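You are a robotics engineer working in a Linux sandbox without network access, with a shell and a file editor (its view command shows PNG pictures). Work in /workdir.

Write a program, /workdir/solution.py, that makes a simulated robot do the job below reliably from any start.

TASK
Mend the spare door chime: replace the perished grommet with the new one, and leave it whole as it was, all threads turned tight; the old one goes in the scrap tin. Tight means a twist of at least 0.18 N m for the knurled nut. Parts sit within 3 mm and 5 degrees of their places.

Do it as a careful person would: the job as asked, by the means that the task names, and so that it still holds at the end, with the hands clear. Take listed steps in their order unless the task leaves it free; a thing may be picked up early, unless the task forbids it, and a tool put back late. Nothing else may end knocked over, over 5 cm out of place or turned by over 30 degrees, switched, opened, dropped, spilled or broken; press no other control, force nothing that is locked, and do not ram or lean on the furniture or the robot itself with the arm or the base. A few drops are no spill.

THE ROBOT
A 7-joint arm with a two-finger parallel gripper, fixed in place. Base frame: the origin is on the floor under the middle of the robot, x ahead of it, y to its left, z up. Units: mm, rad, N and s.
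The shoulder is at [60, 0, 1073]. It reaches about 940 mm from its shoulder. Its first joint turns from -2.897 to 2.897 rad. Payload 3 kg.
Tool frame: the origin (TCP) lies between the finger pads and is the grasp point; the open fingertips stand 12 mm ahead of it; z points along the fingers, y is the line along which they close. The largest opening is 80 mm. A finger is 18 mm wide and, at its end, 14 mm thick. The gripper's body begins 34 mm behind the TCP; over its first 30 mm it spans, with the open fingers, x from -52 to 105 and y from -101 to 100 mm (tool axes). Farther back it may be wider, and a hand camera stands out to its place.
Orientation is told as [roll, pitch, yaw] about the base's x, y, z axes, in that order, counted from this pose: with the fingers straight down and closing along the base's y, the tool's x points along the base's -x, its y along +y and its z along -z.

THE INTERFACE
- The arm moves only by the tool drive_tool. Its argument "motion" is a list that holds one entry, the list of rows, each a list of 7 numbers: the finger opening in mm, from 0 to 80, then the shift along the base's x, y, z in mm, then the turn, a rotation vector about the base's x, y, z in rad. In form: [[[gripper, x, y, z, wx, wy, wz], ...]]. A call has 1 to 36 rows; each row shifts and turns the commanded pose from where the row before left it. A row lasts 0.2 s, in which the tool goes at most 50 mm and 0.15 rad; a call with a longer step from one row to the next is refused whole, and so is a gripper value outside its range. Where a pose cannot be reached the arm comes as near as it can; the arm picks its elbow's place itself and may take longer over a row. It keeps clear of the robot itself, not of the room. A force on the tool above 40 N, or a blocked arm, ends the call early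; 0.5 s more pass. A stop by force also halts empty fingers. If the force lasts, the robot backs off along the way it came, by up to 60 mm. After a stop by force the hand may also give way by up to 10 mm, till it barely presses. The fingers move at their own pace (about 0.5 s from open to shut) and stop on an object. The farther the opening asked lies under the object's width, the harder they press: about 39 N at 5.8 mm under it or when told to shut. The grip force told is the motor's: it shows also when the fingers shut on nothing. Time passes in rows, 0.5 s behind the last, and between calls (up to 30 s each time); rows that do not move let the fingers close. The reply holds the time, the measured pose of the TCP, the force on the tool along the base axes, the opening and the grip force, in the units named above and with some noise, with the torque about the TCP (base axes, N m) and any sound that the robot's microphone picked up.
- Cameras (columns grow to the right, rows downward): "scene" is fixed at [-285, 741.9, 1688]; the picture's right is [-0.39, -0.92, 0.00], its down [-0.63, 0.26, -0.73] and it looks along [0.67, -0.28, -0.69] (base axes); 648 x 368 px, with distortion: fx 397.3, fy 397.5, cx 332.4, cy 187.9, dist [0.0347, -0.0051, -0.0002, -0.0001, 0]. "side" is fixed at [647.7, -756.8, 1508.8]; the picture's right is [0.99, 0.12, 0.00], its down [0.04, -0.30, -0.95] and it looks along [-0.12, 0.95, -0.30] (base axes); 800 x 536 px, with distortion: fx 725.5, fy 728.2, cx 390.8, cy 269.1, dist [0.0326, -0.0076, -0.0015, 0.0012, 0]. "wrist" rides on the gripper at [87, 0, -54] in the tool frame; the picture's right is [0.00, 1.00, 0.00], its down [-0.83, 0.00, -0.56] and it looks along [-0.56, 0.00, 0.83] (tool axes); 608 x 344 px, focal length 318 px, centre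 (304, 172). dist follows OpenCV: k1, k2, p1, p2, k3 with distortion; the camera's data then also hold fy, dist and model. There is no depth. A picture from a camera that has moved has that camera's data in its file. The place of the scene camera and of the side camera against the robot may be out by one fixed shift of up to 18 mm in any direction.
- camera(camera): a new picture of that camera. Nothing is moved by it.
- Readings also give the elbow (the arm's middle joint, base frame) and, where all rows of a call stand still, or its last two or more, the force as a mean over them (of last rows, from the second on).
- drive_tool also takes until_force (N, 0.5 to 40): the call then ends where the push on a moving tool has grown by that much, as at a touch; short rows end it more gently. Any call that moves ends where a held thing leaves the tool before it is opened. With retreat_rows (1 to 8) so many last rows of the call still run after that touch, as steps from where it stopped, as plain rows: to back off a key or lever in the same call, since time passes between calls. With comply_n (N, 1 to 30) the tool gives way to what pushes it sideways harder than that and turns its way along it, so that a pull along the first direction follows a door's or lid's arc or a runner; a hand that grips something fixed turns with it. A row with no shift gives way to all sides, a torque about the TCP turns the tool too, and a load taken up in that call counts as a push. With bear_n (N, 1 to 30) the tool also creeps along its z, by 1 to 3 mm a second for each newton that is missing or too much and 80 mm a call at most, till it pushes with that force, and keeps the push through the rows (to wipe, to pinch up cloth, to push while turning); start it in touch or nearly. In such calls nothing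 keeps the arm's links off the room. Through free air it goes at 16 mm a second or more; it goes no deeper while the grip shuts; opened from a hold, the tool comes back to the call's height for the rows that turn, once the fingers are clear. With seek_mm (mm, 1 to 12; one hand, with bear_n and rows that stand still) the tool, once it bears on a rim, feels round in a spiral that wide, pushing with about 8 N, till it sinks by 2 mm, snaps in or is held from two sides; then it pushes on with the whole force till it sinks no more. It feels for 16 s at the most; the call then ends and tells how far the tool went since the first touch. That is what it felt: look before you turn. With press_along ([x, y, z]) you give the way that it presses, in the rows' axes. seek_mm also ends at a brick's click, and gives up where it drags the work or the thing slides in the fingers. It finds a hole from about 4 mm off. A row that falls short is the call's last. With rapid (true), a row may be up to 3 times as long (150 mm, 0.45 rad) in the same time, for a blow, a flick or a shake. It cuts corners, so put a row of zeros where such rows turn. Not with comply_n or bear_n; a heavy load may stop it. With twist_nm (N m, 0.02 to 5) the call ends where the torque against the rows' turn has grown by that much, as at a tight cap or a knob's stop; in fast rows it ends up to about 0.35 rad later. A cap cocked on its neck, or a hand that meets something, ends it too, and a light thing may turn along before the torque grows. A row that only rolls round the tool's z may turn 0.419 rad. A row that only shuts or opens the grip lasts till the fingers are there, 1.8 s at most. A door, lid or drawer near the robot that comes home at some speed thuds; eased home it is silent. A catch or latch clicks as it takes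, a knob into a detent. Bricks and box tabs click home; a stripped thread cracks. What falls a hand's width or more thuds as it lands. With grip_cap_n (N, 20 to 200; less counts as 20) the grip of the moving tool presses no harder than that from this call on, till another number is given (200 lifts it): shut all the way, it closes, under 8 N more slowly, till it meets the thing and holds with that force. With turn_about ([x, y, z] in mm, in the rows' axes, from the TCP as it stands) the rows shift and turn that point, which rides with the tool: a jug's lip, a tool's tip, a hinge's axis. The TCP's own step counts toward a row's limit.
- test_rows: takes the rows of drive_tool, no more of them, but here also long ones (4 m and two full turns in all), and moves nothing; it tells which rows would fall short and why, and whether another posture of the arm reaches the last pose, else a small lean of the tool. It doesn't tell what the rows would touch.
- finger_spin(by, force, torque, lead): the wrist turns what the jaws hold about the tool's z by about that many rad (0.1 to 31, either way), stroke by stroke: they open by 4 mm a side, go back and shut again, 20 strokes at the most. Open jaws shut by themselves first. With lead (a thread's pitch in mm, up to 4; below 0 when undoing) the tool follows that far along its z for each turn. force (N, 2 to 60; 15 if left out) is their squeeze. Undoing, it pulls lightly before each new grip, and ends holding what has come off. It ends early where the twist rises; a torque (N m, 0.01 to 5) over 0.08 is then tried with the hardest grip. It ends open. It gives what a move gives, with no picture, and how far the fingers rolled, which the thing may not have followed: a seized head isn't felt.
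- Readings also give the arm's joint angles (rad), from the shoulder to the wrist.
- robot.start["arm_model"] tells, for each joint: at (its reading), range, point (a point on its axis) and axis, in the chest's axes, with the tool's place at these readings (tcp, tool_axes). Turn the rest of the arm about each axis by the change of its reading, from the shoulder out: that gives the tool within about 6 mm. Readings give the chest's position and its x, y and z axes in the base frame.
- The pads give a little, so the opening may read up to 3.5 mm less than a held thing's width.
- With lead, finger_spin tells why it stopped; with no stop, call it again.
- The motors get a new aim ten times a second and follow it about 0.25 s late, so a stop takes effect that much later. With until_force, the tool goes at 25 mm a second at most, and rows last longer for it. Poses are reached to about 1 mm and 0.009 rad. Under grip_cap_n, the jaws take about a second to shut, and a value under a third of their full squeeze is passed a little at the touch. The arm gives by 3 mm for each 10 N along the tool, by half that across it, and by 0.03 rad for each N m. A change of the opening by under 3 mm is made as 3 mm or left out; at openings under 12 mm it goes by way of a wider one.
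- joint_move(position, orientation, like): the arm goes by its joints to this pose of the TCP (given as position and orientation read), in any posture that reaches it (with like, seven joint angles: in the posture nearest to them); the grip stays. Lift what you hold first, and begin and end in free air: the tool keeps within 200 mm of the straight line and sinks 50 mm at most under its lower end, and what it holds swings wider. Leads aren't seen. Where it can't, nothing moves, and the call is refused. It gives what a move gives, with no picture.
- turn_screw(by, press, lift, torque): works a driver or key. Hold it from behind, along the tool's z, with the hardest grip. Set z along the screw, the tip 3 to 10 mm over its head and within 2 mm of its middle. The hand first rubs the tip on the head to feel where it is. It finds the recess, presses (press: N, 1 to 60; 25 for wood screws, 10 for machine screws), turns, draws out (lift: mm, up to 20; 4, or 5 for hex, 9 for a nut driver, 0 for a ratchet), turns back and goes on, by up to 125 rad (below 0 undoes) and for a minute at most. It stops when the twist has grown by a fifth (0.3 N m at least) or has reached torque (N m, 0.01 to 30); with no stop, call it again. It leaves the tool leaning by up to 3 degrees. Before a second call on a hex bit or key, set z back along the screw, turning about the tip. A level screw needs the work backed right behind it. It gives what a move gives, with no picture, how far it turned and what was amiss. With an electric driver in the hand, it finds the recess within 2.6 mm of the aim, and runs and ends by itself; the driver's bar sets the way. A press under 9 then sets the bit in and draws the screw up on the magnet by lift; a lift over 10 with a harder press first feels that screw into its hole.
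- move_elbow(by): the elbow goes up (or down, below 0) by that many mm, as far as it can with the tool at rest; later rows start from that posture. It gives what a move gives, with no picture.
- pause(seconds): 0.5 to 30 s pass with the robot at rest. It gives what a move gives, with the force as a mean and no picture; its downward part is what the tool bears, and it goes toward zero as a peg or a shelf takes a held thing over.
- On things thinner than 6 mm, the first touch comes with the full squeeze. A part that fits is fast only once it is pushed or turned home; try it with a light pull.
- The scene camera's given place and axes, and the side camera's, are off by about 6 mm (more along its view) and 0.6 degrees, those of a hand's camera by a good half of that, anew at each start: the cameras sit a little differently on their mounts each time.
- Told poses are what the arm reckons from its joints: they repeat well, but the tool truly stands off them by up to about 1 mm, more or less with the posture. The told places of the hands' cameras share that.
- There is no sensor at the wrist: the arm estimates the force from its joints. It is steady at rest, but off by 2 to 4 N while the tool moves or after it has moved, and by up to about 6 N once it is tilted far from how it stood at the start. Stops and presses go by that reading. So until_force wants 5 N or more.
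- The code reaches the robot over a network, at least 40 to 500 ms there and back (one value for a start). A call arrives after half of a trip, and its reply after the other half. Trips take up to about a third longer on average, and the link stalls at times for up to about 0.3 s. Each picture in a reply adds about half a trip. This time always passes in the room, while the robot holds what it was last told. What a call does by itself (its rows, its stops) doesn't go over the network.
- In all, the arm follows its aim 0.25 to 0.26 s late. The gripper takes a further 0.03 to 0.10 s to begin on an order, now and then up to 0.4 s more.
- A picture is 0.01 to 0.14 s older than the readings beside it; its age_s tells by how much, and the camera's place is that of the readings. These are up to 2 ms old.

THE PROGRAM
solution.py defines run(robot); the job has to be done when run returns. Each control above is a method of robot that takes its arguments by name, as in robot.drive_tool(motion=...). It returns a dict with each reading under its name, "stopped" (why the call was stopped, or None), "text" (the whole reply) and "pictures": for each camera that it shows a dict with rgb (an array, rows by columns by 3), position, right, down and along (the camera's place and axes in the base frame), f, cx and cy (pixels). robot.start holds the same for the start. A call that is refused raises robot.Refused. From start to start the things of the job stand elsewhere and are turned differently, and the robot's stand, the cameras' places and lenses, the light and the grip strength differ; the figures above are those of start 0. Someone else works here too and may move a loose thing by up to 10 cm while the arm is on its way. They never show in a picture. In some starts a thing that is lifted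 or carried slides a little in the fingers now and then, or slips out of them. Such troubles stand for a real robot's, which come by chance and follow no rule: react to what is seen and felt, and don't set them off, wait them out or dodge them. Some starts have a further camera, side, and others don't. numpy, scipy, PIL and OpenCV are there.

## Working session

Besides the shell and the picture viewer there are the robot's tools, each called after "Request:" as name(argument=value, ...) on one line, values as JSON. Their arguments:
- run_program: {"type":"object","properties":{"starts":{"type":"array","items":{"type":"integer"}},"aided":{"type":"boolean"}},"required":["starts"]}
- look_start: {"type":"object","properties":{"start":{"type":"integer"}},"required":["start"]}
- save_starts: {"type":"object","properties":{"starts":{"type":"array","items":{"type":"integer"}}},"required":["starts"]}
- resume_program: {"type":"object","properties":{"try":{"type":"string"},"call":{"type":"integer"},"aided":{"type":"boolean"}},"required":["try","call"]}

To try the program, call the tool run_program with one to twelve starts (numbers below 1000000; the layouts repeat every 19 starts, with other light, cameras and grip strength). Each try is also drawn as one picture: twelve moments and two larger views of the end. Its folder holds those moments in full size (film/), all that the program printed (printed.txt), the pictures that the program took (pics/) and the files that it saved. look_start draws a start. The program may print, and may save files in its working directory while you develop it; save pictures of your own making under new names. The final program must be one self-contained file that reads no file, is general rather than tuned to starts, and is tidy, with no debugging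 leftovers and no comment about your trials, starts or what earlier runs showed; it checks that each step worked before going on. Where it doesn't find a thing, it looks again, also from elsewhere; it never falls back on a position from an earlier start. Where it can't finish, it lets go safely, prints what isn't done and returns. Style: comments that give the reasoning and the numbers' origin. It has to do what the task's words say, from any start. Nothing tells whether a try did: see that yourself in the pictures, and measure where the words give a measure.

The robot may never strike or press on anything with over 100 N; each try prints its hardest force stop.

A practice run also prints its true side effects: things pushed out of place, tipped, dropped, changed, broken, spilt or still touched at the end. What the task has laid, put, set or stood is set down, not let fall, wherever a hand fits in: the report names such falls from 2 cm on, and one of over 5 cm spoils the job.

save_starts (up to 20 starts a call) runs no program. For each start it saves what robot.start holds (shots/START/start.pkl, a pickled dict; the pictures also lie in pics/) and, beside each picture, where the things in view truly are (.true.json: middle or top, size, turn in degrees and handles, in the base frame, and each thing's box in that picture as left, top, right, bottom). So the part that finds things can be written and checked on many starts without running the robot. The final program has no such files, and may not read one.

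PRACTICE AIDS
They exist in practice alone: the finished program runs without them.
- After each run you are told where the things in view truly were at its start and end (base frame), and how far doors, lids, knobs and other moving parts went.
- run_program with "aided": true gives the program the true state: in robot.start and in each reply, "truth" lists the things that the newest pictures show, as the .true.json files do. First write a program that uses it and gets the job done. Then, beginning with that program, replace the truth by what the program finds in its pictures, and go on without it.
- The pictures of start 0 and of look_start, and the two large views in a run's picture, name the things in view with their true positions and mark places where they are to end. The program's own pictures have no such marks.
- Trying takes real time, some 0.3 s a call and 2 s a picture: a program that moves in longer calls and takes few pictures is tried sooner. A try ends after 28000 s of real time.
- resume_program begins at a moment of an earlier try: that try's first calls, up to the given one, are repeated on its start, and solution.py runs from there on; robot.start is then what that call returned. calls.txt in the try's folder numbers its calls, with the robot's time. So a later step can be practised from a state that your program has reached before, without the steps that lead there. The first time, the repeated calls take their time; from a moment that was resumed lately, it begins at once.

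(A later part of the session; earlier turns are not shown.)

```bash
cd /workdir/dev; ls; wc -l src/*; cat src/c_parts.py
```

```text
build.sh
cal0.pkl
calib.py
calib2.py
devtail.py
devtail_v1.py
e1.py
e2.py
e3.py
e4.py
e5.py
e6.py
e7.py
e8.py
ev.sh
inject.py
lib0.py
mont.py
ortho.py
rl.py
s_job.py
sec.sh
src
src_v1
t_b.py
t_bar.py
t_bias.py
t_cal.py
t_cal2.py
t_cal3.py
t_coarse.py
t_col.py
t_cp.py
t_ds.py
t_ex.py
t_ex2.py
t_f.py
t_f2.py
t_fit.py
t_fit2.py
t_fit3.py
t_h.py
t_h2.py
t_h3.py
t_m2.py
t_map.py
t_n.py
t_o.py
t_st.py
t_v.py
tl.py
  239 src/a_base.py
  244 src/b_view.py
  320 src/c_parts.py
  115 src/d_bench.py
  514 src/e_hand.py
  419 src/f_job.py
 1851 total


# ----------------------------------------------------------------- the parts
# Tints as in View.tint, measured against the white of the cover. That takes
# out the light and the camera, to about 0.03 in colour and 0.3 in brightness.

WHITE = (0., 0.02, -0.1)
WOOD = (0.17, -0.29, -0.3)
BRASS = (0.27, -1.04, -0.8)
STEEL = (0., 0.03, -0.5)
RED = (1.05, -0.13, -1.25)
TAN = (0.23, -0.32, -0.75)
BLACK = (0., 0.1, -1.3)
GREEN = (-0.39, -0.13, -0.95)


def likeness(tints, tint):
    """From 0 to 1: how much the tints look like the given one."""
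    # Stronger colours vary more with shade and gloss.
    colour = 0.06 + 0.2 * np.hypot(tint[0], tint[1])
    off = (tints - np.float32(tint)) / np.float32((colour, colour, 0.7))
    return np.exp(-0.5 * (off ** 2).sum(-1))


def circle(radius, z, degrees):
    x, y = np.cos(np.radians(degrees)), np.sin(np.radians(degrees))
    return np.c_[radius * x, radius * y, 0 * x + z]


def grid(rectangle, z, spacing):
    x0, x1, y0, y1 = rectangle
    xs, ys = (np.linspace(a, b, int((b - a) / spacing) + 2)
              for a, b in ((x0, x1), (y0, y1)))
    return np.array([(x, y, z) for x in xs for y in ys])


def block(rectangle, bottom, top):
    return np.vstack([corners(rectangle, bottom), corners(rectangle, top)])


def grown(rectangle, by):
    return np.add(rectangle, (-by, by, -by, by))


# An edge is a table with a row for each point on it: the point, its stretch of
# the edge as a vector, the normals of the two faces that meet there, and how
# much it counts when both are in view. An outline counts 1, a hidden edge 0.
CREASE, MARKING = 0.3, 1.


def edge(points, stretches, one_face, other_face, weight=CREASE):
    columns = np.broadcast_arrays(points, stretches, one_face, other_face)
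    return np.c_[np.hstack(columns), np.full(len(points), weight)]


def round_edge(radius, z, faces, weight=CREASE, x=0., count=24):
    """A circle's; each face's normal is given as (outward, upward)."""
    out = circle(1, 0, np.arange(count) * 360 / count)
    return edge(out * radius + (x, 0, z), np.cross(UP, out) * 2 * np.pi * radius / count,
                *(out * a + UP * b for a, b in faces), weight)


def hole_edge(radius, z, x=0.):
    return round_edge(radius, z, [(0, np.sign(z))] * 2, MARKING, x, 12)


def box_edges(rectangle, bottom, top, spacing, corner=0.):
    """A box's level edges, but for `corner` mm at each rounded corner."""
    points, out = outline(rectangle, 0, spacing)
    straight = abs(points[:, :2]).sum(1) < rectangle[1] + rectangle[3] - corner
    return np.vstack([
        edge(points + UP * z, np.cross(UP, out) * spacing, out, face)[straight]
        for z, face in ((bottom, -UP), (top, UP))])


class Shape:
    """How a part looks and what room it takes, about its own middle.

    inside, outside: points that have and that lack its tint; solids: clouds
    whose hulls it fills; grips: places to hold it by (with the camera on its
    +x side, the best first), each `grip_size` wide and high; gap: the room
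    that the open fingers leave on each side.
    """
    round = through = False

    def __init__(self, size, tint, edges, inside, outside, solids,
                 grips=((0, 0, 0),), grip_size=None, gap=5.):
        self.size, self.tint, self.solids = np.array(size, float), tint, solids
        self.grips, self.gap = np.array(grips, float), gap
        self.grip_width, self.grip_height = grip_size or size[1:]
        self.opening = self.grip_width + 2 * gap
        self.points, self.stretches, *self.faces, self.weights = np.split(
            np.vstack(edges), (3, 6, 9, 12), axis=1)
        self.inside, self.outside = np.vstack(inside), np.vstack(outside)
        x, y, z = self.size / 2
        # Points all over its underside and its top.
        self.body = np.vstack([grid((-x, x, -y, y), level, 4.) for level in (-z, z)])


class Round(Shape):
    """A short cylinder with a hole, drawn with its x side to the camera.

    Its top rim is bevelled by `bevel` and its bottom rim a little.
    """
    round = True

    def __init__(self, diameter, height, tint, hole, bevel=0., through=False):
        self.through = through      # a hole right through: either way up
        r, z = diameter / 2, height / 2
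        rims = [(r - 0.3, 0.3 - z, (0, -1), (1, 0))] + (
            [(r, z - bevel, (1, 0), (1, 1)), (r - bevel, z, (1, 1), (0, 1))] if bevel
            else [(r - 0.3, z - 0.3, (1, 0), (0, 1))])
        edges = [round_edge(radius, level, faces) for radius, level, *faces in rims]
        edges += [hole_edge(hole, level) for level in (-z, z)[:1 + through]]
        flank = np.outer(np.linspace(-0.75, 0.75, 4), UP) * (z - bevel / 2) - UP * bevel / 2
        edges += [edge(flank + (0.06 * r, side * r, 0), UP * (height - bevel) / 4,
                       (1, side, 0), (-1, side, 0)) for side in (-1, 1)]
        whole, near = np.arange(0, 360, 20), np.arange(-75, 76, 30)
        super().__init__(
            (diameter, diameter, height), tint, edges,
            [circle(0.7 * r, 0.7 * z, whole[::2]), circle(0.8 * r, -0.4 * z, near)],
            [circle(r + 2.5, z + 2, near + 180), circle(r + 2.5, -z - 2, near),
             circle(r + 3, 0, np.array([-90, 90]))],
            [np.vstack([circle(r, level, whole) for level in (-z, z)])])
        self.body = np.vstack([self.solids[0] * (k, k, 1) for k in (0.5, 1)])


def bar_shape(length, peg, tint):
    face = -length / 2, length / 2, -9.75, 9.75
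    edges = [box_edges(face, -3, 3, 6)] + [
        hole_edge(3.2, z, x) for x in (-peg, peg) for z in (-3, 3)]
    # Held in its middle, the hand's body would come down on the stud; and
    # opened wider, a finger would come down on a coil.
    grips = [(x, 0, 0) for x in (-26, -38, -14, 0, 14, 26, 38, -50, 50)]
    return Shape((length, 19.5, 6), tint, edges, [outline(grown(face, -4), 3, 12)[0]],
                 [outline(grown(face, 7), 0, 12)[0]], [block(face, -3, 3)],
                 grips, gap=3.4)


def cover_shape():
    shell, rib = SHELL_TOP - 45, RIB_TOP - 45       # its middle sits 45 high
    edges = [box_edges(RIB, shell, rib, 10), box_edges(SHELL, -30, shell - 1, 20, 10)]
    for stripe in STRIPES:      # they count little, as they repeat every 9 mm
        points, out = outline(stripe, shell, 34)
        edges.append(edge(points, np.cross(UP, out) * 6, UP, UP, MARKING))
    return Shape((184, 134, 60), WHITE, edges,
                 [outline(grown(SHELL, -11), shell, 20)[0]],
                 [outline(grown(RIB, -5), rib, 12)[0]],
                 [block(SHELL, -30, shell), block(RIB, shell, rib)],
                 [(x, 0, rib - 6) for x in (0, -15, 15)], grip_size=(40, 12))


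def tin_shape():
    rim = -50, 50, -37.5, 37.5
    points, out = outline(grown(rim, -2.5), 14, 10)
    inner = edge(points, np.cross(UP, out) * 7, UP, UP, MARKING)
    edges = [box_edges(rim, -14, 14, 7, corner=9), inner[abs(points).sum(1) < 88]]
    walls = [(-50, 50, -37.5, -34), (-50, 50, 34, 37.5),
             (-50, -46, -37.5, 37.5), (46, 50, -37.5, 37.5)]
    return Shape((100, 75, 28), GREEN, edges, [outline(grown(rim, -6), 14, 12)[0]],
                 [outline(grown(rim, 12), 7, 12)[0]],
                 [block(wall, -14, 14) for wall in walls] + [block(rim, -14, -10)])


NUT = Round(25.6, 15, BRASS, hole=3.)       # without the low dome on its top
CAP = Round(16.5, 14, WHITE, hole=3.2, bevel=1.5)
NEW, PERISHED, SOUND = (Round(25.6, 10, tint, hole=2.75, through=True)
                        for tint in (RED, TAN, BLACK))
COVER, TIN = cover_shape(), tin_shape()
# name, shape, y of its middle, x of its pegs
BARS = (('long bar', bar_shape(160, 46, BRASS), -42., 46.),
        ('short bar', bar_shape(132, 38, STEEL), 42., 38.))


class Part:
    """A loose thing and where it was last seen; no centre while it is lost."""

    def __init__(self, name, shape, home=None):
        self.name, self.shape = name, shape
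        self.home = None if home is None else np.array(home, float)
        self.centre, self.axes = self.home, np.eye(3)
        self.last_known = None
        self.ghosts = []        # places where it was seen but not felt

    @property
    def lean(self):
        return np.arccos(np.clip(self.axes[2, 2], -1, 1))

    @property
    def yaw(self):
        return np.arctan2(self.axes[1, 0], self.axes[0, 0])

    @property
    def body(self):
        return self.centre + self.shape.body @ self.axes.T

    @property
    def slant(self):
        """How far its lean lifts its rim above its middle."""
        return (self.shape.body[:, :2] @ self.axes[2, :2]).max()

    def is_home(self, high=2.5):
        """On its peg or stud, and not more than `high` mm above its seat."""
        return (self.centre is not None and self.home is not None
                and apart(self.centre, self.home) < 3 and self.slant < 3
                and -3 < self.centre[2] - self.home[2] < high
                and (self.shape.round or abs(self.yaw) < 0.06))

    def lose(self):
        if self.centre is not None:
            self.last_known, self.centre = self.centre, None


class Sight:
    """Finds the poses of shapes in views."""

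    def __init__(self, views):
        spots = np.array([(x, y, SHELL_TOP) for x in (-80, 80)
                          for y in (-40, 0, 40)])
        self.white = np.median(np.vstack([
            sample(view.tint, pixels)[sample(view.clear, pixels) > 0.9]
            for view in views for pixels in [view.project(spots)]]), axis=0)
        self.random = np.random.default_rng(0)

    def like(self, view, tint):
        if tint not in view.likeness:
            view.likeness[tint] = likeness(view.tint - self.white, tint)
        return view.likeness[tint]

    def rate(self, view, shape, centres, axes, blur):
        """How well each pose explains the view's edges and tints, 0 to 1."""
        toward = view.position - centres
        if shape.round:
            up = axes[:, :, 2]
            side = unit(np.cross(up, toward))
            axes = np.stack([np.cross(side, up), side, up], axis=2)
        eye, turned = toward[:, None] @ axes, axes.transpose(0, 2, 1) @ view.axes

        def pixels(points):
            return view.pixels((points - eye) @ turned)

        def seen(values, places, otherwise):
            clear = sample(view.clear, places)
            return values * clear + otherwise * (1 - clear)

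        places = pixels(shape.points)
        stretches = pixels(shape.points + 0.1 * shape.stretches) - places
        one, other = (((eye - shape.points) * face).sum(-1) > 0 for face in shape.faces)
        weights = np.linalg.norm(stretches, axis=-1) * (
            (one ^ other) + (one & other) * shape.weights.T) + 1e-9
        x, y = unit(stretches).T
        xx, xy, yy = sample(view.edges(blur), places).T
        across = np.sqrt(abs(xx * y * y - 2 * xy * x * y + yy * x * x))
        along = np.sqrt(abs(xx * x * x + 2 * xy * x * y + yy * y * y))
        # An edge half counts at a slope of 0.06: some 10 % in brightness.
        slope = np.maximum(across - along, 0).T
        edges = np.average(seen(slope / (slope + 0.06), places, 0.35), 1, weights)
        # The tint points are laid out for a camera on the part's +z side.
        mirror = np.where(eye * UP < 0, -1, 1)
        inside, outside = (
            seen(sample(self.like(view, shape.tint), places), places, 0.4).mean(1)
            for places in (pixels(shape.inside * mirror), pixels(shape.outside * mirror)))
        return 0.65 * edges + 0.35 * inside * (1 - 0.6 * outside)

    def fit(self, views, shape, centres, axes, spread, basis=np.eye(3),
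            blurs=(2.5, 1.1)):
        """Best (rating, centre, axes) near the given poses.

        The best poses are bred with ever smaller changes, first on blurred
        edges, then on sharp ones. `spread` is the size of the first changes:
        three shifts and three turns, along and about the axes of `basis`.
        """
        centres, axes = np.reshape(centres, (-1, 3)), np.reshape(axes, (-1, 3, 3))
        for scale in 0.8 ** np.arange(17):
            blur = blurs[0] if scale > 0.4 else blurs[1]
            rating = np.mean([self.rate(view, shape, centres, axes, blur)
                              for view in views], axis=0)
            best = np.argsort(-rating)[:20]
            result = rating[best[0]], centres[best[0]], axes[best[0]]
            parents = np.resize(best, 320)
            change = self.random.normal(size=(320, 6)) * spread * scale
            change[:20] = 0
            centres = centres[parents] + change[:, :3] @ basis.T
            axes = turn(change[:, 3:] @ basis.T) @ axes[parents]
        return result

    def locate(self, views, shape, centre, axes):
        """The same for a part that may have tumbled."""
        if shape.round:
            spread, blurs = np.array([4, 4, 3, 0.2, 0.2, 0]), (2.5, 1.1)
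        else:
            spread, blurs = np.array([12, 12, 8, 0.15, 0.15, 0.15]), (6, 2.5)
        fits = []
        for widen in (0.3, 0.5, 1, 2):
            change = self.random.normal(size=(1000, 6)) * spread * widen
            seeds = (Rotation.random(1000, self.random).as_matrix() if shape.round
                     else turn(change[:, 3:]) @ axes)
            _, *rough = self.fit(views, shape, centre + change[:, :3], seeds,
                                 spread * min(widen, 1), blurs=blurs)
            fits.append(self.fit(views, shape, *rough, spread * 0.3))
        rating, centre, axes = max(fits, key=lambda fit: fit[0])
        flipped = axes * (1, -1, -1)
        if not shape.round or shape.through:
            return rating, centre, axes if axes[2, 2] > 0 else flipped
        if self.shows_hole(views, shape, centre, axes):
            return self.fit(views, shape, centre, flipped, spread * 0.2)
        return rating, centre, axes

    def shows_hole(self, views, shape, centre, axes):
        """Whether a round part's blind hole is in the end that its z points to."""
        votes = 0.
        for view in views:
            facing = unit(view.position - centre) @ axes[:, 2]
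            end = np.sign(facing) * shape.size[2] / 2
            middle, ring = (np.median(sample(view.tint, view.project(
                centre + circle(radius, end, np.arange(0, 360, 30)) @ axes.T))[:, 2])
                for radius in (1., 0.33 * shape.size[0]))
            # A hole is darker than the face round it by over a third.
            votes += facing * abs(facing) * (2 if ring - middle > 0.35 else -1)
        return votes > 0
```

```bash
cd /workdir/dev; cat src/e_hand.py
```

```text
# -------------------------------------------------------- moving and looking

class Hold:
    """How a part sits in the fingers, which centre it and square it up."""

    def __init__(self, centre, axes, position, tool):
        self.offset = (centre - position) @ tool * (1, 0, 1)    # tool frame
        along, _, up = axes.T @ tool
        # The tilt of the hand at which the part is upright.
        self.tilt = np.arctan2(up[0], -up[2])
        # The hand's yaw less the part's.
        self.yaw = np.pi * (along @ attitude(0., self.tilt)[0] < 0)
        self.axes = attitude(self.yaw, self.tilt).T

    def pose(self, centre, yaw, tilt):
        """The tool pose that brings the part's middle to `centre`."""
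        return Pose(centre - attitude(yaw, tilt) @ self.offset, yaw, tilt)

    def level_pose(self, centre, yaw):
        """The same for a part that is to lie level at a yaw of its own."""
        return self.pose(centre, yaw + self.yaw, self.tilt)


class Scout:
    """Moves the hand clear of everything, and finds parts with its camera."""

    HOVER = 35.             # a part is approached from this far above its grip
    SEEN = 0.48             # rating from which a part counts as seen
    GAZE = unit(np.array([-0.45, 0., 0.89]))    # passes above the fingers
    # Where to look to see the whole working area: (x, y, z), yaw, tilt, range.
    ROUND = (((-230, -90, 0), 90, 0.2, 360), ((-170, -60, 20), 20, 0., 300),
             ((0, -90, 20), 90, 0.3, 330), ((230, -90, 0), 90, 0.2, 360),
             ((160, -60, 20), 170, 0.2, 320), ((0, 40, 20), 170, 0.5, 320))

    def __init__(self, robot):
        self.robot, self.arm = robot, Arm(robot)
        self.bench = self.sight = self.held = self.hold = None

    def load(self):
        """The hand and what it holds, as points in the tool frame."""
        clouds = [hand_points(self.arm.width)]
        if self.held:
            clouds.append(self.hold.offset + self.held.shape.body @ self.hold.axes.T)
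        return np.vstack(clouds)

    def route(self, pose):
        """Up, across and down; low, so that nothing could fall far."""
        start, end = self.arm.aim, self.arm.unwound(pose)
        legs = int(max(apart(start.position, end.position) / 40,
                       abs(end.yaw - start.yaw) / 0.4)) + 1
        stops = start.steps_to(end, legs)
        stops[1:-1] = map(self.drawn_in, stops[1:-1])
        way = [start] + [pose for a, b in zip(stops, stops[1:])
                         for pose in a.steps_to(b, 10)[1:]]
        if self.bench:
            z = np.array([pose.position[2] for pose in way])
            needed = z + 10 - self.bench.clearance(
                self.bench.heights(self.held, 6), self.load(), way)
            # Both ends of a leg lie as high as its highest obstacle asks.
            lifts = np.maximum(ndimage.maximum_filter1d(needed, 21) - z, 0)
            way = [pose.moved(UP * lift) for pose, lift in zip(way, lifts)]
        return [*way[::10], end]

    def travel(self, route):
        """Follow a route; its corners are stops, so that none is cut."""
        for poses in (route[:1], route[1:-1], route[-1:]):
            change = abs(poses[-1].values - self.arm.aim.values)
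            if change[:3].max() > 0.2 or change[3:].max() > 0.002:
                self.arm.follow(poses, step=20. if self.held else 45.)

    def go(self, pose):
        self.travel(self.route(pose))

    def reach_left(self, pose):
        """How much farther out the arm could stretch, roughly."""
        # The wrist lies 207 mm up the tool and 88 mm out from the last joint,
        # and the two arm links span 715 mm.
        out, up = pose.position - self.arm.shoulder, -pose.axes[:, 2]
        return 715 - np.linalg.norm(out + 207 * up - 88 * unit(out - up * (out @ up)))

    def drawn_in(self, pose):
        """A fully stretched arm cannot steer, so it keeps 15 mm in hand."""
        inwards = unit(at_height(self.arm.shoulder - pose.position, 0))
        return pose.moved(inwards * max(15 - self.reach_left(pose), 0))

    def within_reach(self, pose):
        """A quick test; the arm's own one has the last word."""
        middle = self.arm.bearing(pose.position) + self.arm.YAW_MIDDLE
        return self.reach_left(pose) > 0 and abs(wrap(pose.yaw - middle)) < 2.72

    def can_visit(self, *poses):
        """Whether the arm can come down to each of these poses in turn."""
        return self.arm.can_reach([self.arm.unwound(pose.raised(height))
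                                   for pose in poses for height in (self.HOVER, 0)])

    def look_at(self, target, yaw, tilt, distance):
        """A view of the target, from as near the wished side as is in reach."""
        for swing, lower in ((0, 0), (0, 0.3), (0.3, 0.3), (0.6, 0.5), (1, 1)):
            angles = (yaw + swing * wrap(self.arm.bearing(target) - yaw),
                      max(tilt - lower, -0.3))
            pose = Pose(target - attitude(*angles) @ (LENS + self.GAZE * distance),
                        *angles)
            if self.reach_left(pose) < -10:
                continue
            pose = self.drawn_in(pose)
            if self.bench and self.bench.clearance(
                    self.bench.heights(self.held, 4), self.load(), [pose]) < 8:
                continue
            route = self.route(pose)
            if self.arm.can_reach(route):
                self.travel(route)
                return [self.arm.look()]
        return []

    def look_round(self, stations):
        for target, yaw, tilt, distance in stations:
            yield from self.look_at(np.array(target, float), np.radians(yaw),
                                    tilt, distance)

    def look_closely(self, part, centre):
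        """Views of a part's place from three sides."""
        heights = self.bench.heights(part)
        distance = 150 + part.shape.size[0] * 0.4
        views = []
        for yaws in ((90, 60, 120), (170, 200, 140), (10, -15, 40)):
            for tilt, yaw in product((0., 0.35), np.radians(yaws)):
                lens = centre - attitude(yaw, tilt) @ self.GAZE * distance
                if self.bench.in_sight(heights, lens, centre):
                    views += self.look_at(centre, yaw, tilt, distance)
                    break
        if len(views) < 2:
            views += self.look_at(centre, FACING, 0.5, distance)
        return views

    def spot_in(self, view, part):
        """The likeliest (rating, centre, axes) of a lost part, best first."""
        bench, shape = self.bench, part.shape
        stride = 2 if shape.round else 3
        floor = bench.heights(part, 4)[::stride, ::stride]
        usable = bench.known[::stride, ::stride] & (floor < SHELL_TOP)
        feet = np.dstack([bench.places[::stride, ::stride], floor])[usable]
        if shape.round:     # on end, or on its side in four directions
            stances = [(np.eye(3), shape.size[2] / 2)] + [
                (about_z(yaw) @ turn([0, np.pi / 2, 0]), shape.size[0] / 2)
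                for yaw in np.arange(4) * np.pi / 4]
        else:
            stances = [(about_z(yaw), shape.size[2] / 2)
                       for yaw in np.arange(24) * np.pi / 24]
        seeds = []
        like = view.clear * self.sight.like(view, shape.tint)
        for axes, rise in stances:
            centres = feet + UP * rise
            probes = shape.inside[::len(shape.inside) // 4] @ axes.T
            centres = centres[sample(like, view.project(
                centres[:, None] + probes)).mean(1) > 0.25]
            if len(centres):
                rating = self.sight.rate(view, shape, centres, np.tile(
                    axes, (len(centres), 1, 1)), 2.5)
                seeds += [(rating[i], centres[i], axes)
                          for i in np.argsort(-rating)[:40]]
        spread = ((2, 2, 0.5, 0.15, 0.15, 0) if shape.round
                  else (3, 3, 0.5, 0, 0, 0.05))
        found = []
        for _, centre, axes in sorted(seeds, key=lambda seed: -seed[0]):
            if len(found) < 5 and not self.taken(part, centre) and all(
                    apart(centre, fit[1]) > shape.size[1] for fit in found):
                found.append(self.sight.fit([view], shape, centre, axes, spread))
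        return sorted(found, key=lambda fit: -fit[0])

    def taken(self, part, centre):
        """Whether a twin of the part is at that place: the caps look alike."""
        return any(other.shape is part.shape and other is not part
                   and other.centre is not None and apart(other.centre, centre) < 12
                   for other in self.bench.parts)

    def examine(self, part, centre, axes):
        """Measure the pose of a part near a place; False if it is not there."""
        shape, views = part.shape, self.look_closely(part, centre)
        if not views:
            return False
        rating, centre, axes = self.sight.locate(views, shape, centre, axes)
        heights = self.bench.heights(part)
        # A rim of 3 mm is left out, which may overlap the next step in the map.
        body = centre + (shape.body * (1 - (6, 6, 0) / shape.size)) @ axes.T
        floor = self.bench.under(heights, body)
        gaps = body[:, 2] - floor
        astray = shape.round and (gaps.min() > 9 or np.percentile(gaps, 30) < -4)
        if rating < self.SEEN or astray or self.taken(part, centre):
            return False
        if shape.round and not shape.through:
            if self.sight.shows_hole(views, shape, centre, axes):
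                axes = axes * (1, -1, -1)
        elif not shape.round and axes[:, 0] @ part.axes[:, 0] < 0:
            axes = axes * (-1, -1, 1)
        part.centre, part.axes = centre, axes
        # That it lies flat is known better than it can be seen.
        flat = floor.max() + shape.size[2] / 2
        if part.is_home(7):
            part.axes = about_z(part.yaw)
        elif part.lean < 0.2 and np.ptp(floor) < 3 and abs(centre[2] - flat) < 2.5:
            part.centre, part.axes = at_height(centre, flat), about_z(part.yaw)
        return True

    def search(self, part, views=()):
        """Find a lost part: near where it was, then all over the bench."""
        stations, tried = list(self.ROUND) * 2, list(part.ghosts)
        if part.last_known is not None:
            near = part.last_known
            if self.examine(part, near, part.axes) and all(
                    apart(part.centre, place) > 8 for place in tried):
                return
            part.centre = None
            stations[:0] = [(near, yaw, 0.3, 260) for yaw in (90, 170, 10)]
        for view in chain(views, self.look_round(stations)):
            for rating, centre, axes in self.spot_in(view, part)[:2]:
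                if rating > self.SEEN and all(
                        apart(centre, place) > 8 for place in tried):
                    tried.append(centre)
                    if self.examine(part, centre, axes):
                        return
        part.ghosts = []
        raise Trouble(f'the {part.name} is nowhere to be seen')

    def still_there(self, part, view, least=SEEN):
        """Look for a part at about its place, and correct that by the view."""
        spread = 2, 2, 0, 0, 0, 0 if part.shape.round else 0.02
        rating, centre, axes = self.sight.fit([view], part.shape, part.centre,
                                              part.axes, spread)
        if rating > least:
            part.centre, part.axes = centre, axes
        return rating > least

    def expect(self, part, view):
        """The same, where the part has to count as lost if it is not seen."""
        if not self.still_there(part, view):
            part.lose()
            raise Trouble(f'the {part.name} is not where it should be')


# ---------------------------------------------------- taking and laying down

class Worker(Scout):
    """Takes parts as they lie, and sets them down by touch."""

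    # Beyond these tilts the camera or the body is lower than the fingertips.
    TILTS = np.arange(-0.4, 0.91, 0.1)

    def __init__(self, robot):
        super().__init__(robot)
        self.kept_free = {}

    def grips(self, part):
        """Lines on which the fingers could close: (cost, middle, yaw, roll)."""
        shape, (_, across, up) = part.shape, part.axes.T
        if not shape.round:
            yaw, roll = np.arctan2(-across[0], across[1]), np.arcsin(across[2])
            # Taken the same way each time, it goes back most exactly.
            for (index, grip), side, follow in product(
                    enumerate(shape.grips), (-1, 1), (1, 0) if abs(roll) > 0.09 else (0,)):
                yield (0.15 * index + 0.3 * (side > 0) + abs(roll) * (1 - follow) * 4,
                       part.centre + part.axes @ (grip * (side, 1, 1)),
                       yaw + np.pi * (side < 0), side * roll * follow)
            return
        if np.sin(part.lean) > 0.25:    # across its axis, which stays square
            yaws = np.arctan2(up[1], up[0]) + np.array([0, np.pi])
        else:
            yaws = np.radians(np.arange(0, 360, 15))
        for yaw, x in product(yaws, (0, -4, 4)):
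            yield (0.1 * abs(wrap(yaw - FACING)) + 0.1 * abs(x),
                   part.centre + about_z(yaw)[:, 0] * x, yaw, 0.)

    def grasps(self, part):
        """Poses at which the open fingers stand round a part, the best first."""
        shape, bench = part.shape, self.bench
        cloud = hand_points(shape.opening)
        tight, wide = bench.heights(part), bench.heights(part, 4)
        options = []
        for (cost, middle, yaw, roll), tilt, aside in product(
                self.grips(part), self.TILTS, (0, 1.5 - shape.gap, shape.gap - 1.5)):
            tool = attitude(yaw, tilt, roll)
            # The tips reach down to the part's underside, or nearly.
            pose = Pose(middle + tool @ (0, aside, shape.grip_height / 2 - TIPS),
                        yaw, tilt, roll)
            lift = max(0.8 - bench.clearance(tight, cloud, [pose])[0], 0.5)
            pose = pose.raised(lift)
            x, _, z = (middle - pose.position) @ tool
            # Where the part slopes between the fingers, its low side counts.
            if not shape.round:
                z += abs(part.axes[:, 1] @ tool[:, 2]) * shape.grip_width / 2
            if abs(x) > 5 or z > TIPS + 0.5 or not self.within_reach(pose):
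                continue
            hold = Hold(part.centre, part.axes, pose.position, tool)
            # Lean that laying it down could not take out costs most.
            left = abs(hold.tilt - np.clip(hold.tilt, *self.TILTS[[0, -1]]))
            cost += (4 * max(left - 0.3, 0) + abs(hold.tilt) + 0.5 * abs(tilt)
                     + 0.05 * lift + 0.3 * max(z - TIPS + 2.5, 0) + 0.5 * bool(aside)
                     + 0.3 * (bench.clearance(wide, cloud, [pose])[0] < 0))
            options.append((cost, pose, hold))
        return [option[1:] for option in sorted(options, key=lambda o: o[0])]

    def has_room(self, shape, heights, pose):
        return self.within_reach(pose) and self.bench.clearance(
            heights, hand_points(shape.opening), [pose]) > -0.5

    def choose_grasp(self, part, goals=()):
        """The best (pose, goal) in reach, or None.

        `goals` are (middle, yaw) pairs; the grip has to suit one of them.
        """
        heights = self.bench.heights(part)

        def options():
            for pose, hold in self.grasps(part):
                if not goals:
                    yield [pose], None
                for goal in goals:
                    if self.has_room(part.shape, heights, hold.level_pose(*goal)):
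                        yield [pose, hold.level_pose(*goal)], goal
                        break

        return next(((poses[0], goal) for poses, goal in islice(options(), 25)
                     if self.can_visit(*poses)), None)

    def drag(self, part):
        """Slide a part to a more open place, with the fingertips on its top."""
        arm, bench, body = self.arm, self.bench, part.body
        heights = bench.heights(part)
        scale = 1 - (4, 4, 0) / part.shape.size
        inner = part.centre + (part.shape.body * scale) @ part.axes.T
        allowed = np.maximum(inner[:, 2] + 1, bench.under(heights, inner))
        crowd, ways = bench.heights(part, 16), []
        for heading in np.arange(16) * np.pi / 8:
            for length in range(4, 41, 4):
                way = about_z(heading)[:, 0] * length
                floor = bench.under(heights, inner + way)
                if (floor > allowed).any():     # it cannot be dragged uphill
                    break
                ways.append((bench.under(crowd, body + way).mean() - floor.min()
                             + 0.05 * length + 2 * (length < 12), way))
        cloud, presses = hand_points(0.), []
        for cost, way in sorted(ways, key=lambda option: option[0])[:6]:
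            for grip, yaw, tilt in product(part.shape.grips, np.arange(12) * np.pi / 6,
                                           (0., 0.3, 0.6)):
                middle = part.centre + part.axes @ grip
                top = body[np.linalg.norm((body - middle)[:, :2], axis=1) < 12, 2].max()
                pose = Pose(at_height(middle, top + TIPS), yaw, tilt)
                gap = bench.clearance(heights, cloud, pose.steps_to(pose.moved(way), 4))
                if gap.min() > -1 and self.within_reach(pose):
                    presses.append((cost + tilt + 0.1 * np.linalg.norm(grip)
                                    - 0.3 * min(gap.min(), 10), pose, way))
        for _, pose, way in sorted(presses, key=lambda option: option[0])[:12]:
            if self.can_visit(pose, pose.moved(way)):
                self.go(pose.raised(15))
                arm.set_fingers(0.)
                arm.feel_to(pose.position[2] - 10)
                arm.drive(arm.rows([arm.aim.moved(way)], 2.), bear_n=7)
                arm.resync()
                arm.shift(UP * 25, step=5.)
                part.centre = part.centre + way
                return

    def reach_for(self, part, goals=()):
        """Bring the open fingers round a part; gives the goal chosen."""
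        arm = self.arm
        for _ in range(3):
            choice = self.choose_grasp(part, goals)
            if not choice:
                if not part.is_home(7):
                    self.drag(part)
                part.lose()
                raise Trouble(f'the fingers cannot get round the {part.name}')
            pose, goal = choice
            self.go(pose.raised(self.HOVER))
            arm.set_fingers(part.shape.opening)
            expected = part.centre
            self.expect(part, arm.look())
            if apart(part.centre, expected) < 3:
                break
        pose = arm.unwound(pose.moved(part.centre - expected))
        arm.follow([pose.raised(15)])
        if arm.feel_to(pose.position[2], step=4.,
                       aside=(pose.position - arm.aim.position)[:2]):
            if arm.position[2] > pose.position[2] + 2.5:
                arm.follow([pose.raised(self.HOVER)], step=10.)
                part.lose()
                raise Trouble(f'a finger met something beside the {part.name}')
            arm.shift(UP * 0.5)
        # Much of it is hidden now; if it has gone, the grip will tell.
        self.still_there(part, arm.look(), 0.42)
        return goal

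    def close_on(self, part):
        arm = self.arm
        # The full grip would squash a grommet by 6 mm, and its hole with it.
        arm.set_fingers(0., gently=part.shape.through)
        # Rigid parts read up to 1 mm under their width, rubber up to 4.
        width, least = arm.width, -5.5 if part.shape.through else -2.5
        if not least < width - part.shape.grip_width < 1.5:
            arm.set_fingers(part.shape.opening)
            arm.follow([arm.aim.raised(self.HOVER)], step=10.)
            if width < 2:
                part.ghosts.append(part.centre)
            part.lose()
            raise Trouble(f'the fingers closed to {width} mm on the {part.name}')
        arm.held_width, self.held, part.ghosts = width, part, []
        self.hold = Hold(part.centre, part.axes, arm.position, arm.axes)

    def held_pose(self):
        """The centre and the axes of the held part."""
        tool = self.arm.axes
        return self.arm.position + tool @ self.hold.offset, tool @ self.hold.axes

    def has_slid(self):
        """Look whether the held part has slid; if so, correct the hold."""
        arm, shape = self.arm, self.held.shape
        views = [View(arm.look().picture, arm.frame)]
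        still, moved = (
            self.sight.fit(views, shape, *self.held_pose(), spread, arm.axes)
            for spread in ((0, 0, 0.3, 0, 0.01, 0),
                           (0 if shape.round else 1.5, 0, 4, 0, 0.06, 0)))
        slid = moved[0] > still[0] + 0.05
        if slid:
            self.hold = Hold(*moved[1:], arm.position, arm.axes)
        return slid

    def take(self, part, goals=()):
        """Grip a part and ease it off whatever it sits on."""
        goal = self.reach_for(part, goals)
        self.close_on(part)
        # A cap takes up to 25 N, for which the arm gives by some 12 mm.
        self.arm.shift(UP * 20, step=3., give=20.)
        return goal

    def note_slip(self):
        """The held part has fallen; it will lie somewhere below the hand."""
        part, (centre, axes) = self.held, self.held_pose()
        self.held = part.centre = None
        floor = self.bench.under(self.bench.heights(part), centre + part.shape.body)
        rest = np.median(floor) + part.shape.size[2] / 2
        part.last_known, part.axes = at_height(centre, min(centre[2], rest)), axes
        # It may stick up where the map knows of nothing.
        for _ in range(2):
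            self.arm.feel_to(centre[2] + 70, force=15., step=5.)

    def let_go(self, z):
        """Open the fingers round a part whose middle should be at height z."""
        part, self.held = self.held, None
        centre, part.axes = self.held_pose()
        part.centre, part.axes = at_height(centre, z), about_z(part.yaw)
        self.arm.set_fingers(part.shape.opening)

    def free_places(self, part):
        """Places on bare wood for a small part, the best first."""
        bench = self.bench
        heights = bench.heights(part)
        room = bench.room(heights, self.kept_free.values())[::4, ::4]
        places = np.dstack([bench.places, heights])[::4, ::4]
        out, way = (np.linalg.norm((places - point)[..., :2], axis=2) for point in (
            self.arm.shoulder, self.arm.position - (0, 50, 0)))
        cost = way + 8 * np.maximum(34 - room, 0) + 3 * np.maximum(out - 700, 0)
        usable = room > part.shape.size[0] / 2 + 7
        return places[usable][np.argsort(cost[usable])]

    def round_pose(self, centre, slack=0.):
        """A tool pose that stands the held round part at `centre`, or None.

        It may lean by `slack` more than the hand's range of tilt forces it to.
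        """
        shape, hold = self.held.shape, self.hold
        heights = self.bench.heights(self.held, 4)
        radius, _, half = shape.size / 2
        best = np.clip(hold.tilt, *self.TILTS[[0, -1]])
        tilts = [best] + [tilt for tilt in self.TILTS if abs(tilt - best) < slack]
        for tilt, swing in sorted(
                product(tilts, np.radians(np.arange(-165, 181, 15))),
                key=lambda option: 20 * abs(option[0] - best) + abs(option[1])):
            lean = abs(hold.tilt - tilt)
            rise = radius * np.sin(lean) + half * abs(np.cos(lean)) - half
            pose = hold.pose(centre + UP * rise, FACING + swing, tilt)
            # If the fingertips land first, the part drops the last bit.
            drop = 4 + 6 * np.sin(lean)
            if self.has_room(shape, heights - drop, pose) and self.can_visit(pose):
                return pose
        return None

    def lay(self, centre, pose):
        """Set the held part down by touch; False if something is in the way."""
        arm, part = self.arm, self.held
        self.go(pose.raised(18))
        self.has_slid()
        # The arm gives by some 3 mm before it feels the touch.
        arm.feel_to(pose.position[2] - 9)
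        # A part that has slid in the fingers lands early, by up to its height.
        if arm.position[2] > pose.position[2] + 12:
            return False
        self.let_go(centre[2])
        arm.shift(UP * self.HOVER, step=10.)
        if abs(self.hold.tilt - pose.tilt) > 0.1 or not self.still_there(part, arm.look()):
            part.lose()
        return True

    def park(self):
        """Stand the held round part on a free place."""
        part, blocked = self.held, []
        for place in self.free_places(part)[:400:4]:
            if all(apart(place, other) > 40 for other in blocked):
                centre = place + UP * part.shape.size[2] / 2
                pose = self.round_pose(centre)
                if pose and self.lay(centre, pose):
                    return
                blocked.append(place)
        raise Trouble(f'there is no free place for the {part.name}')
```

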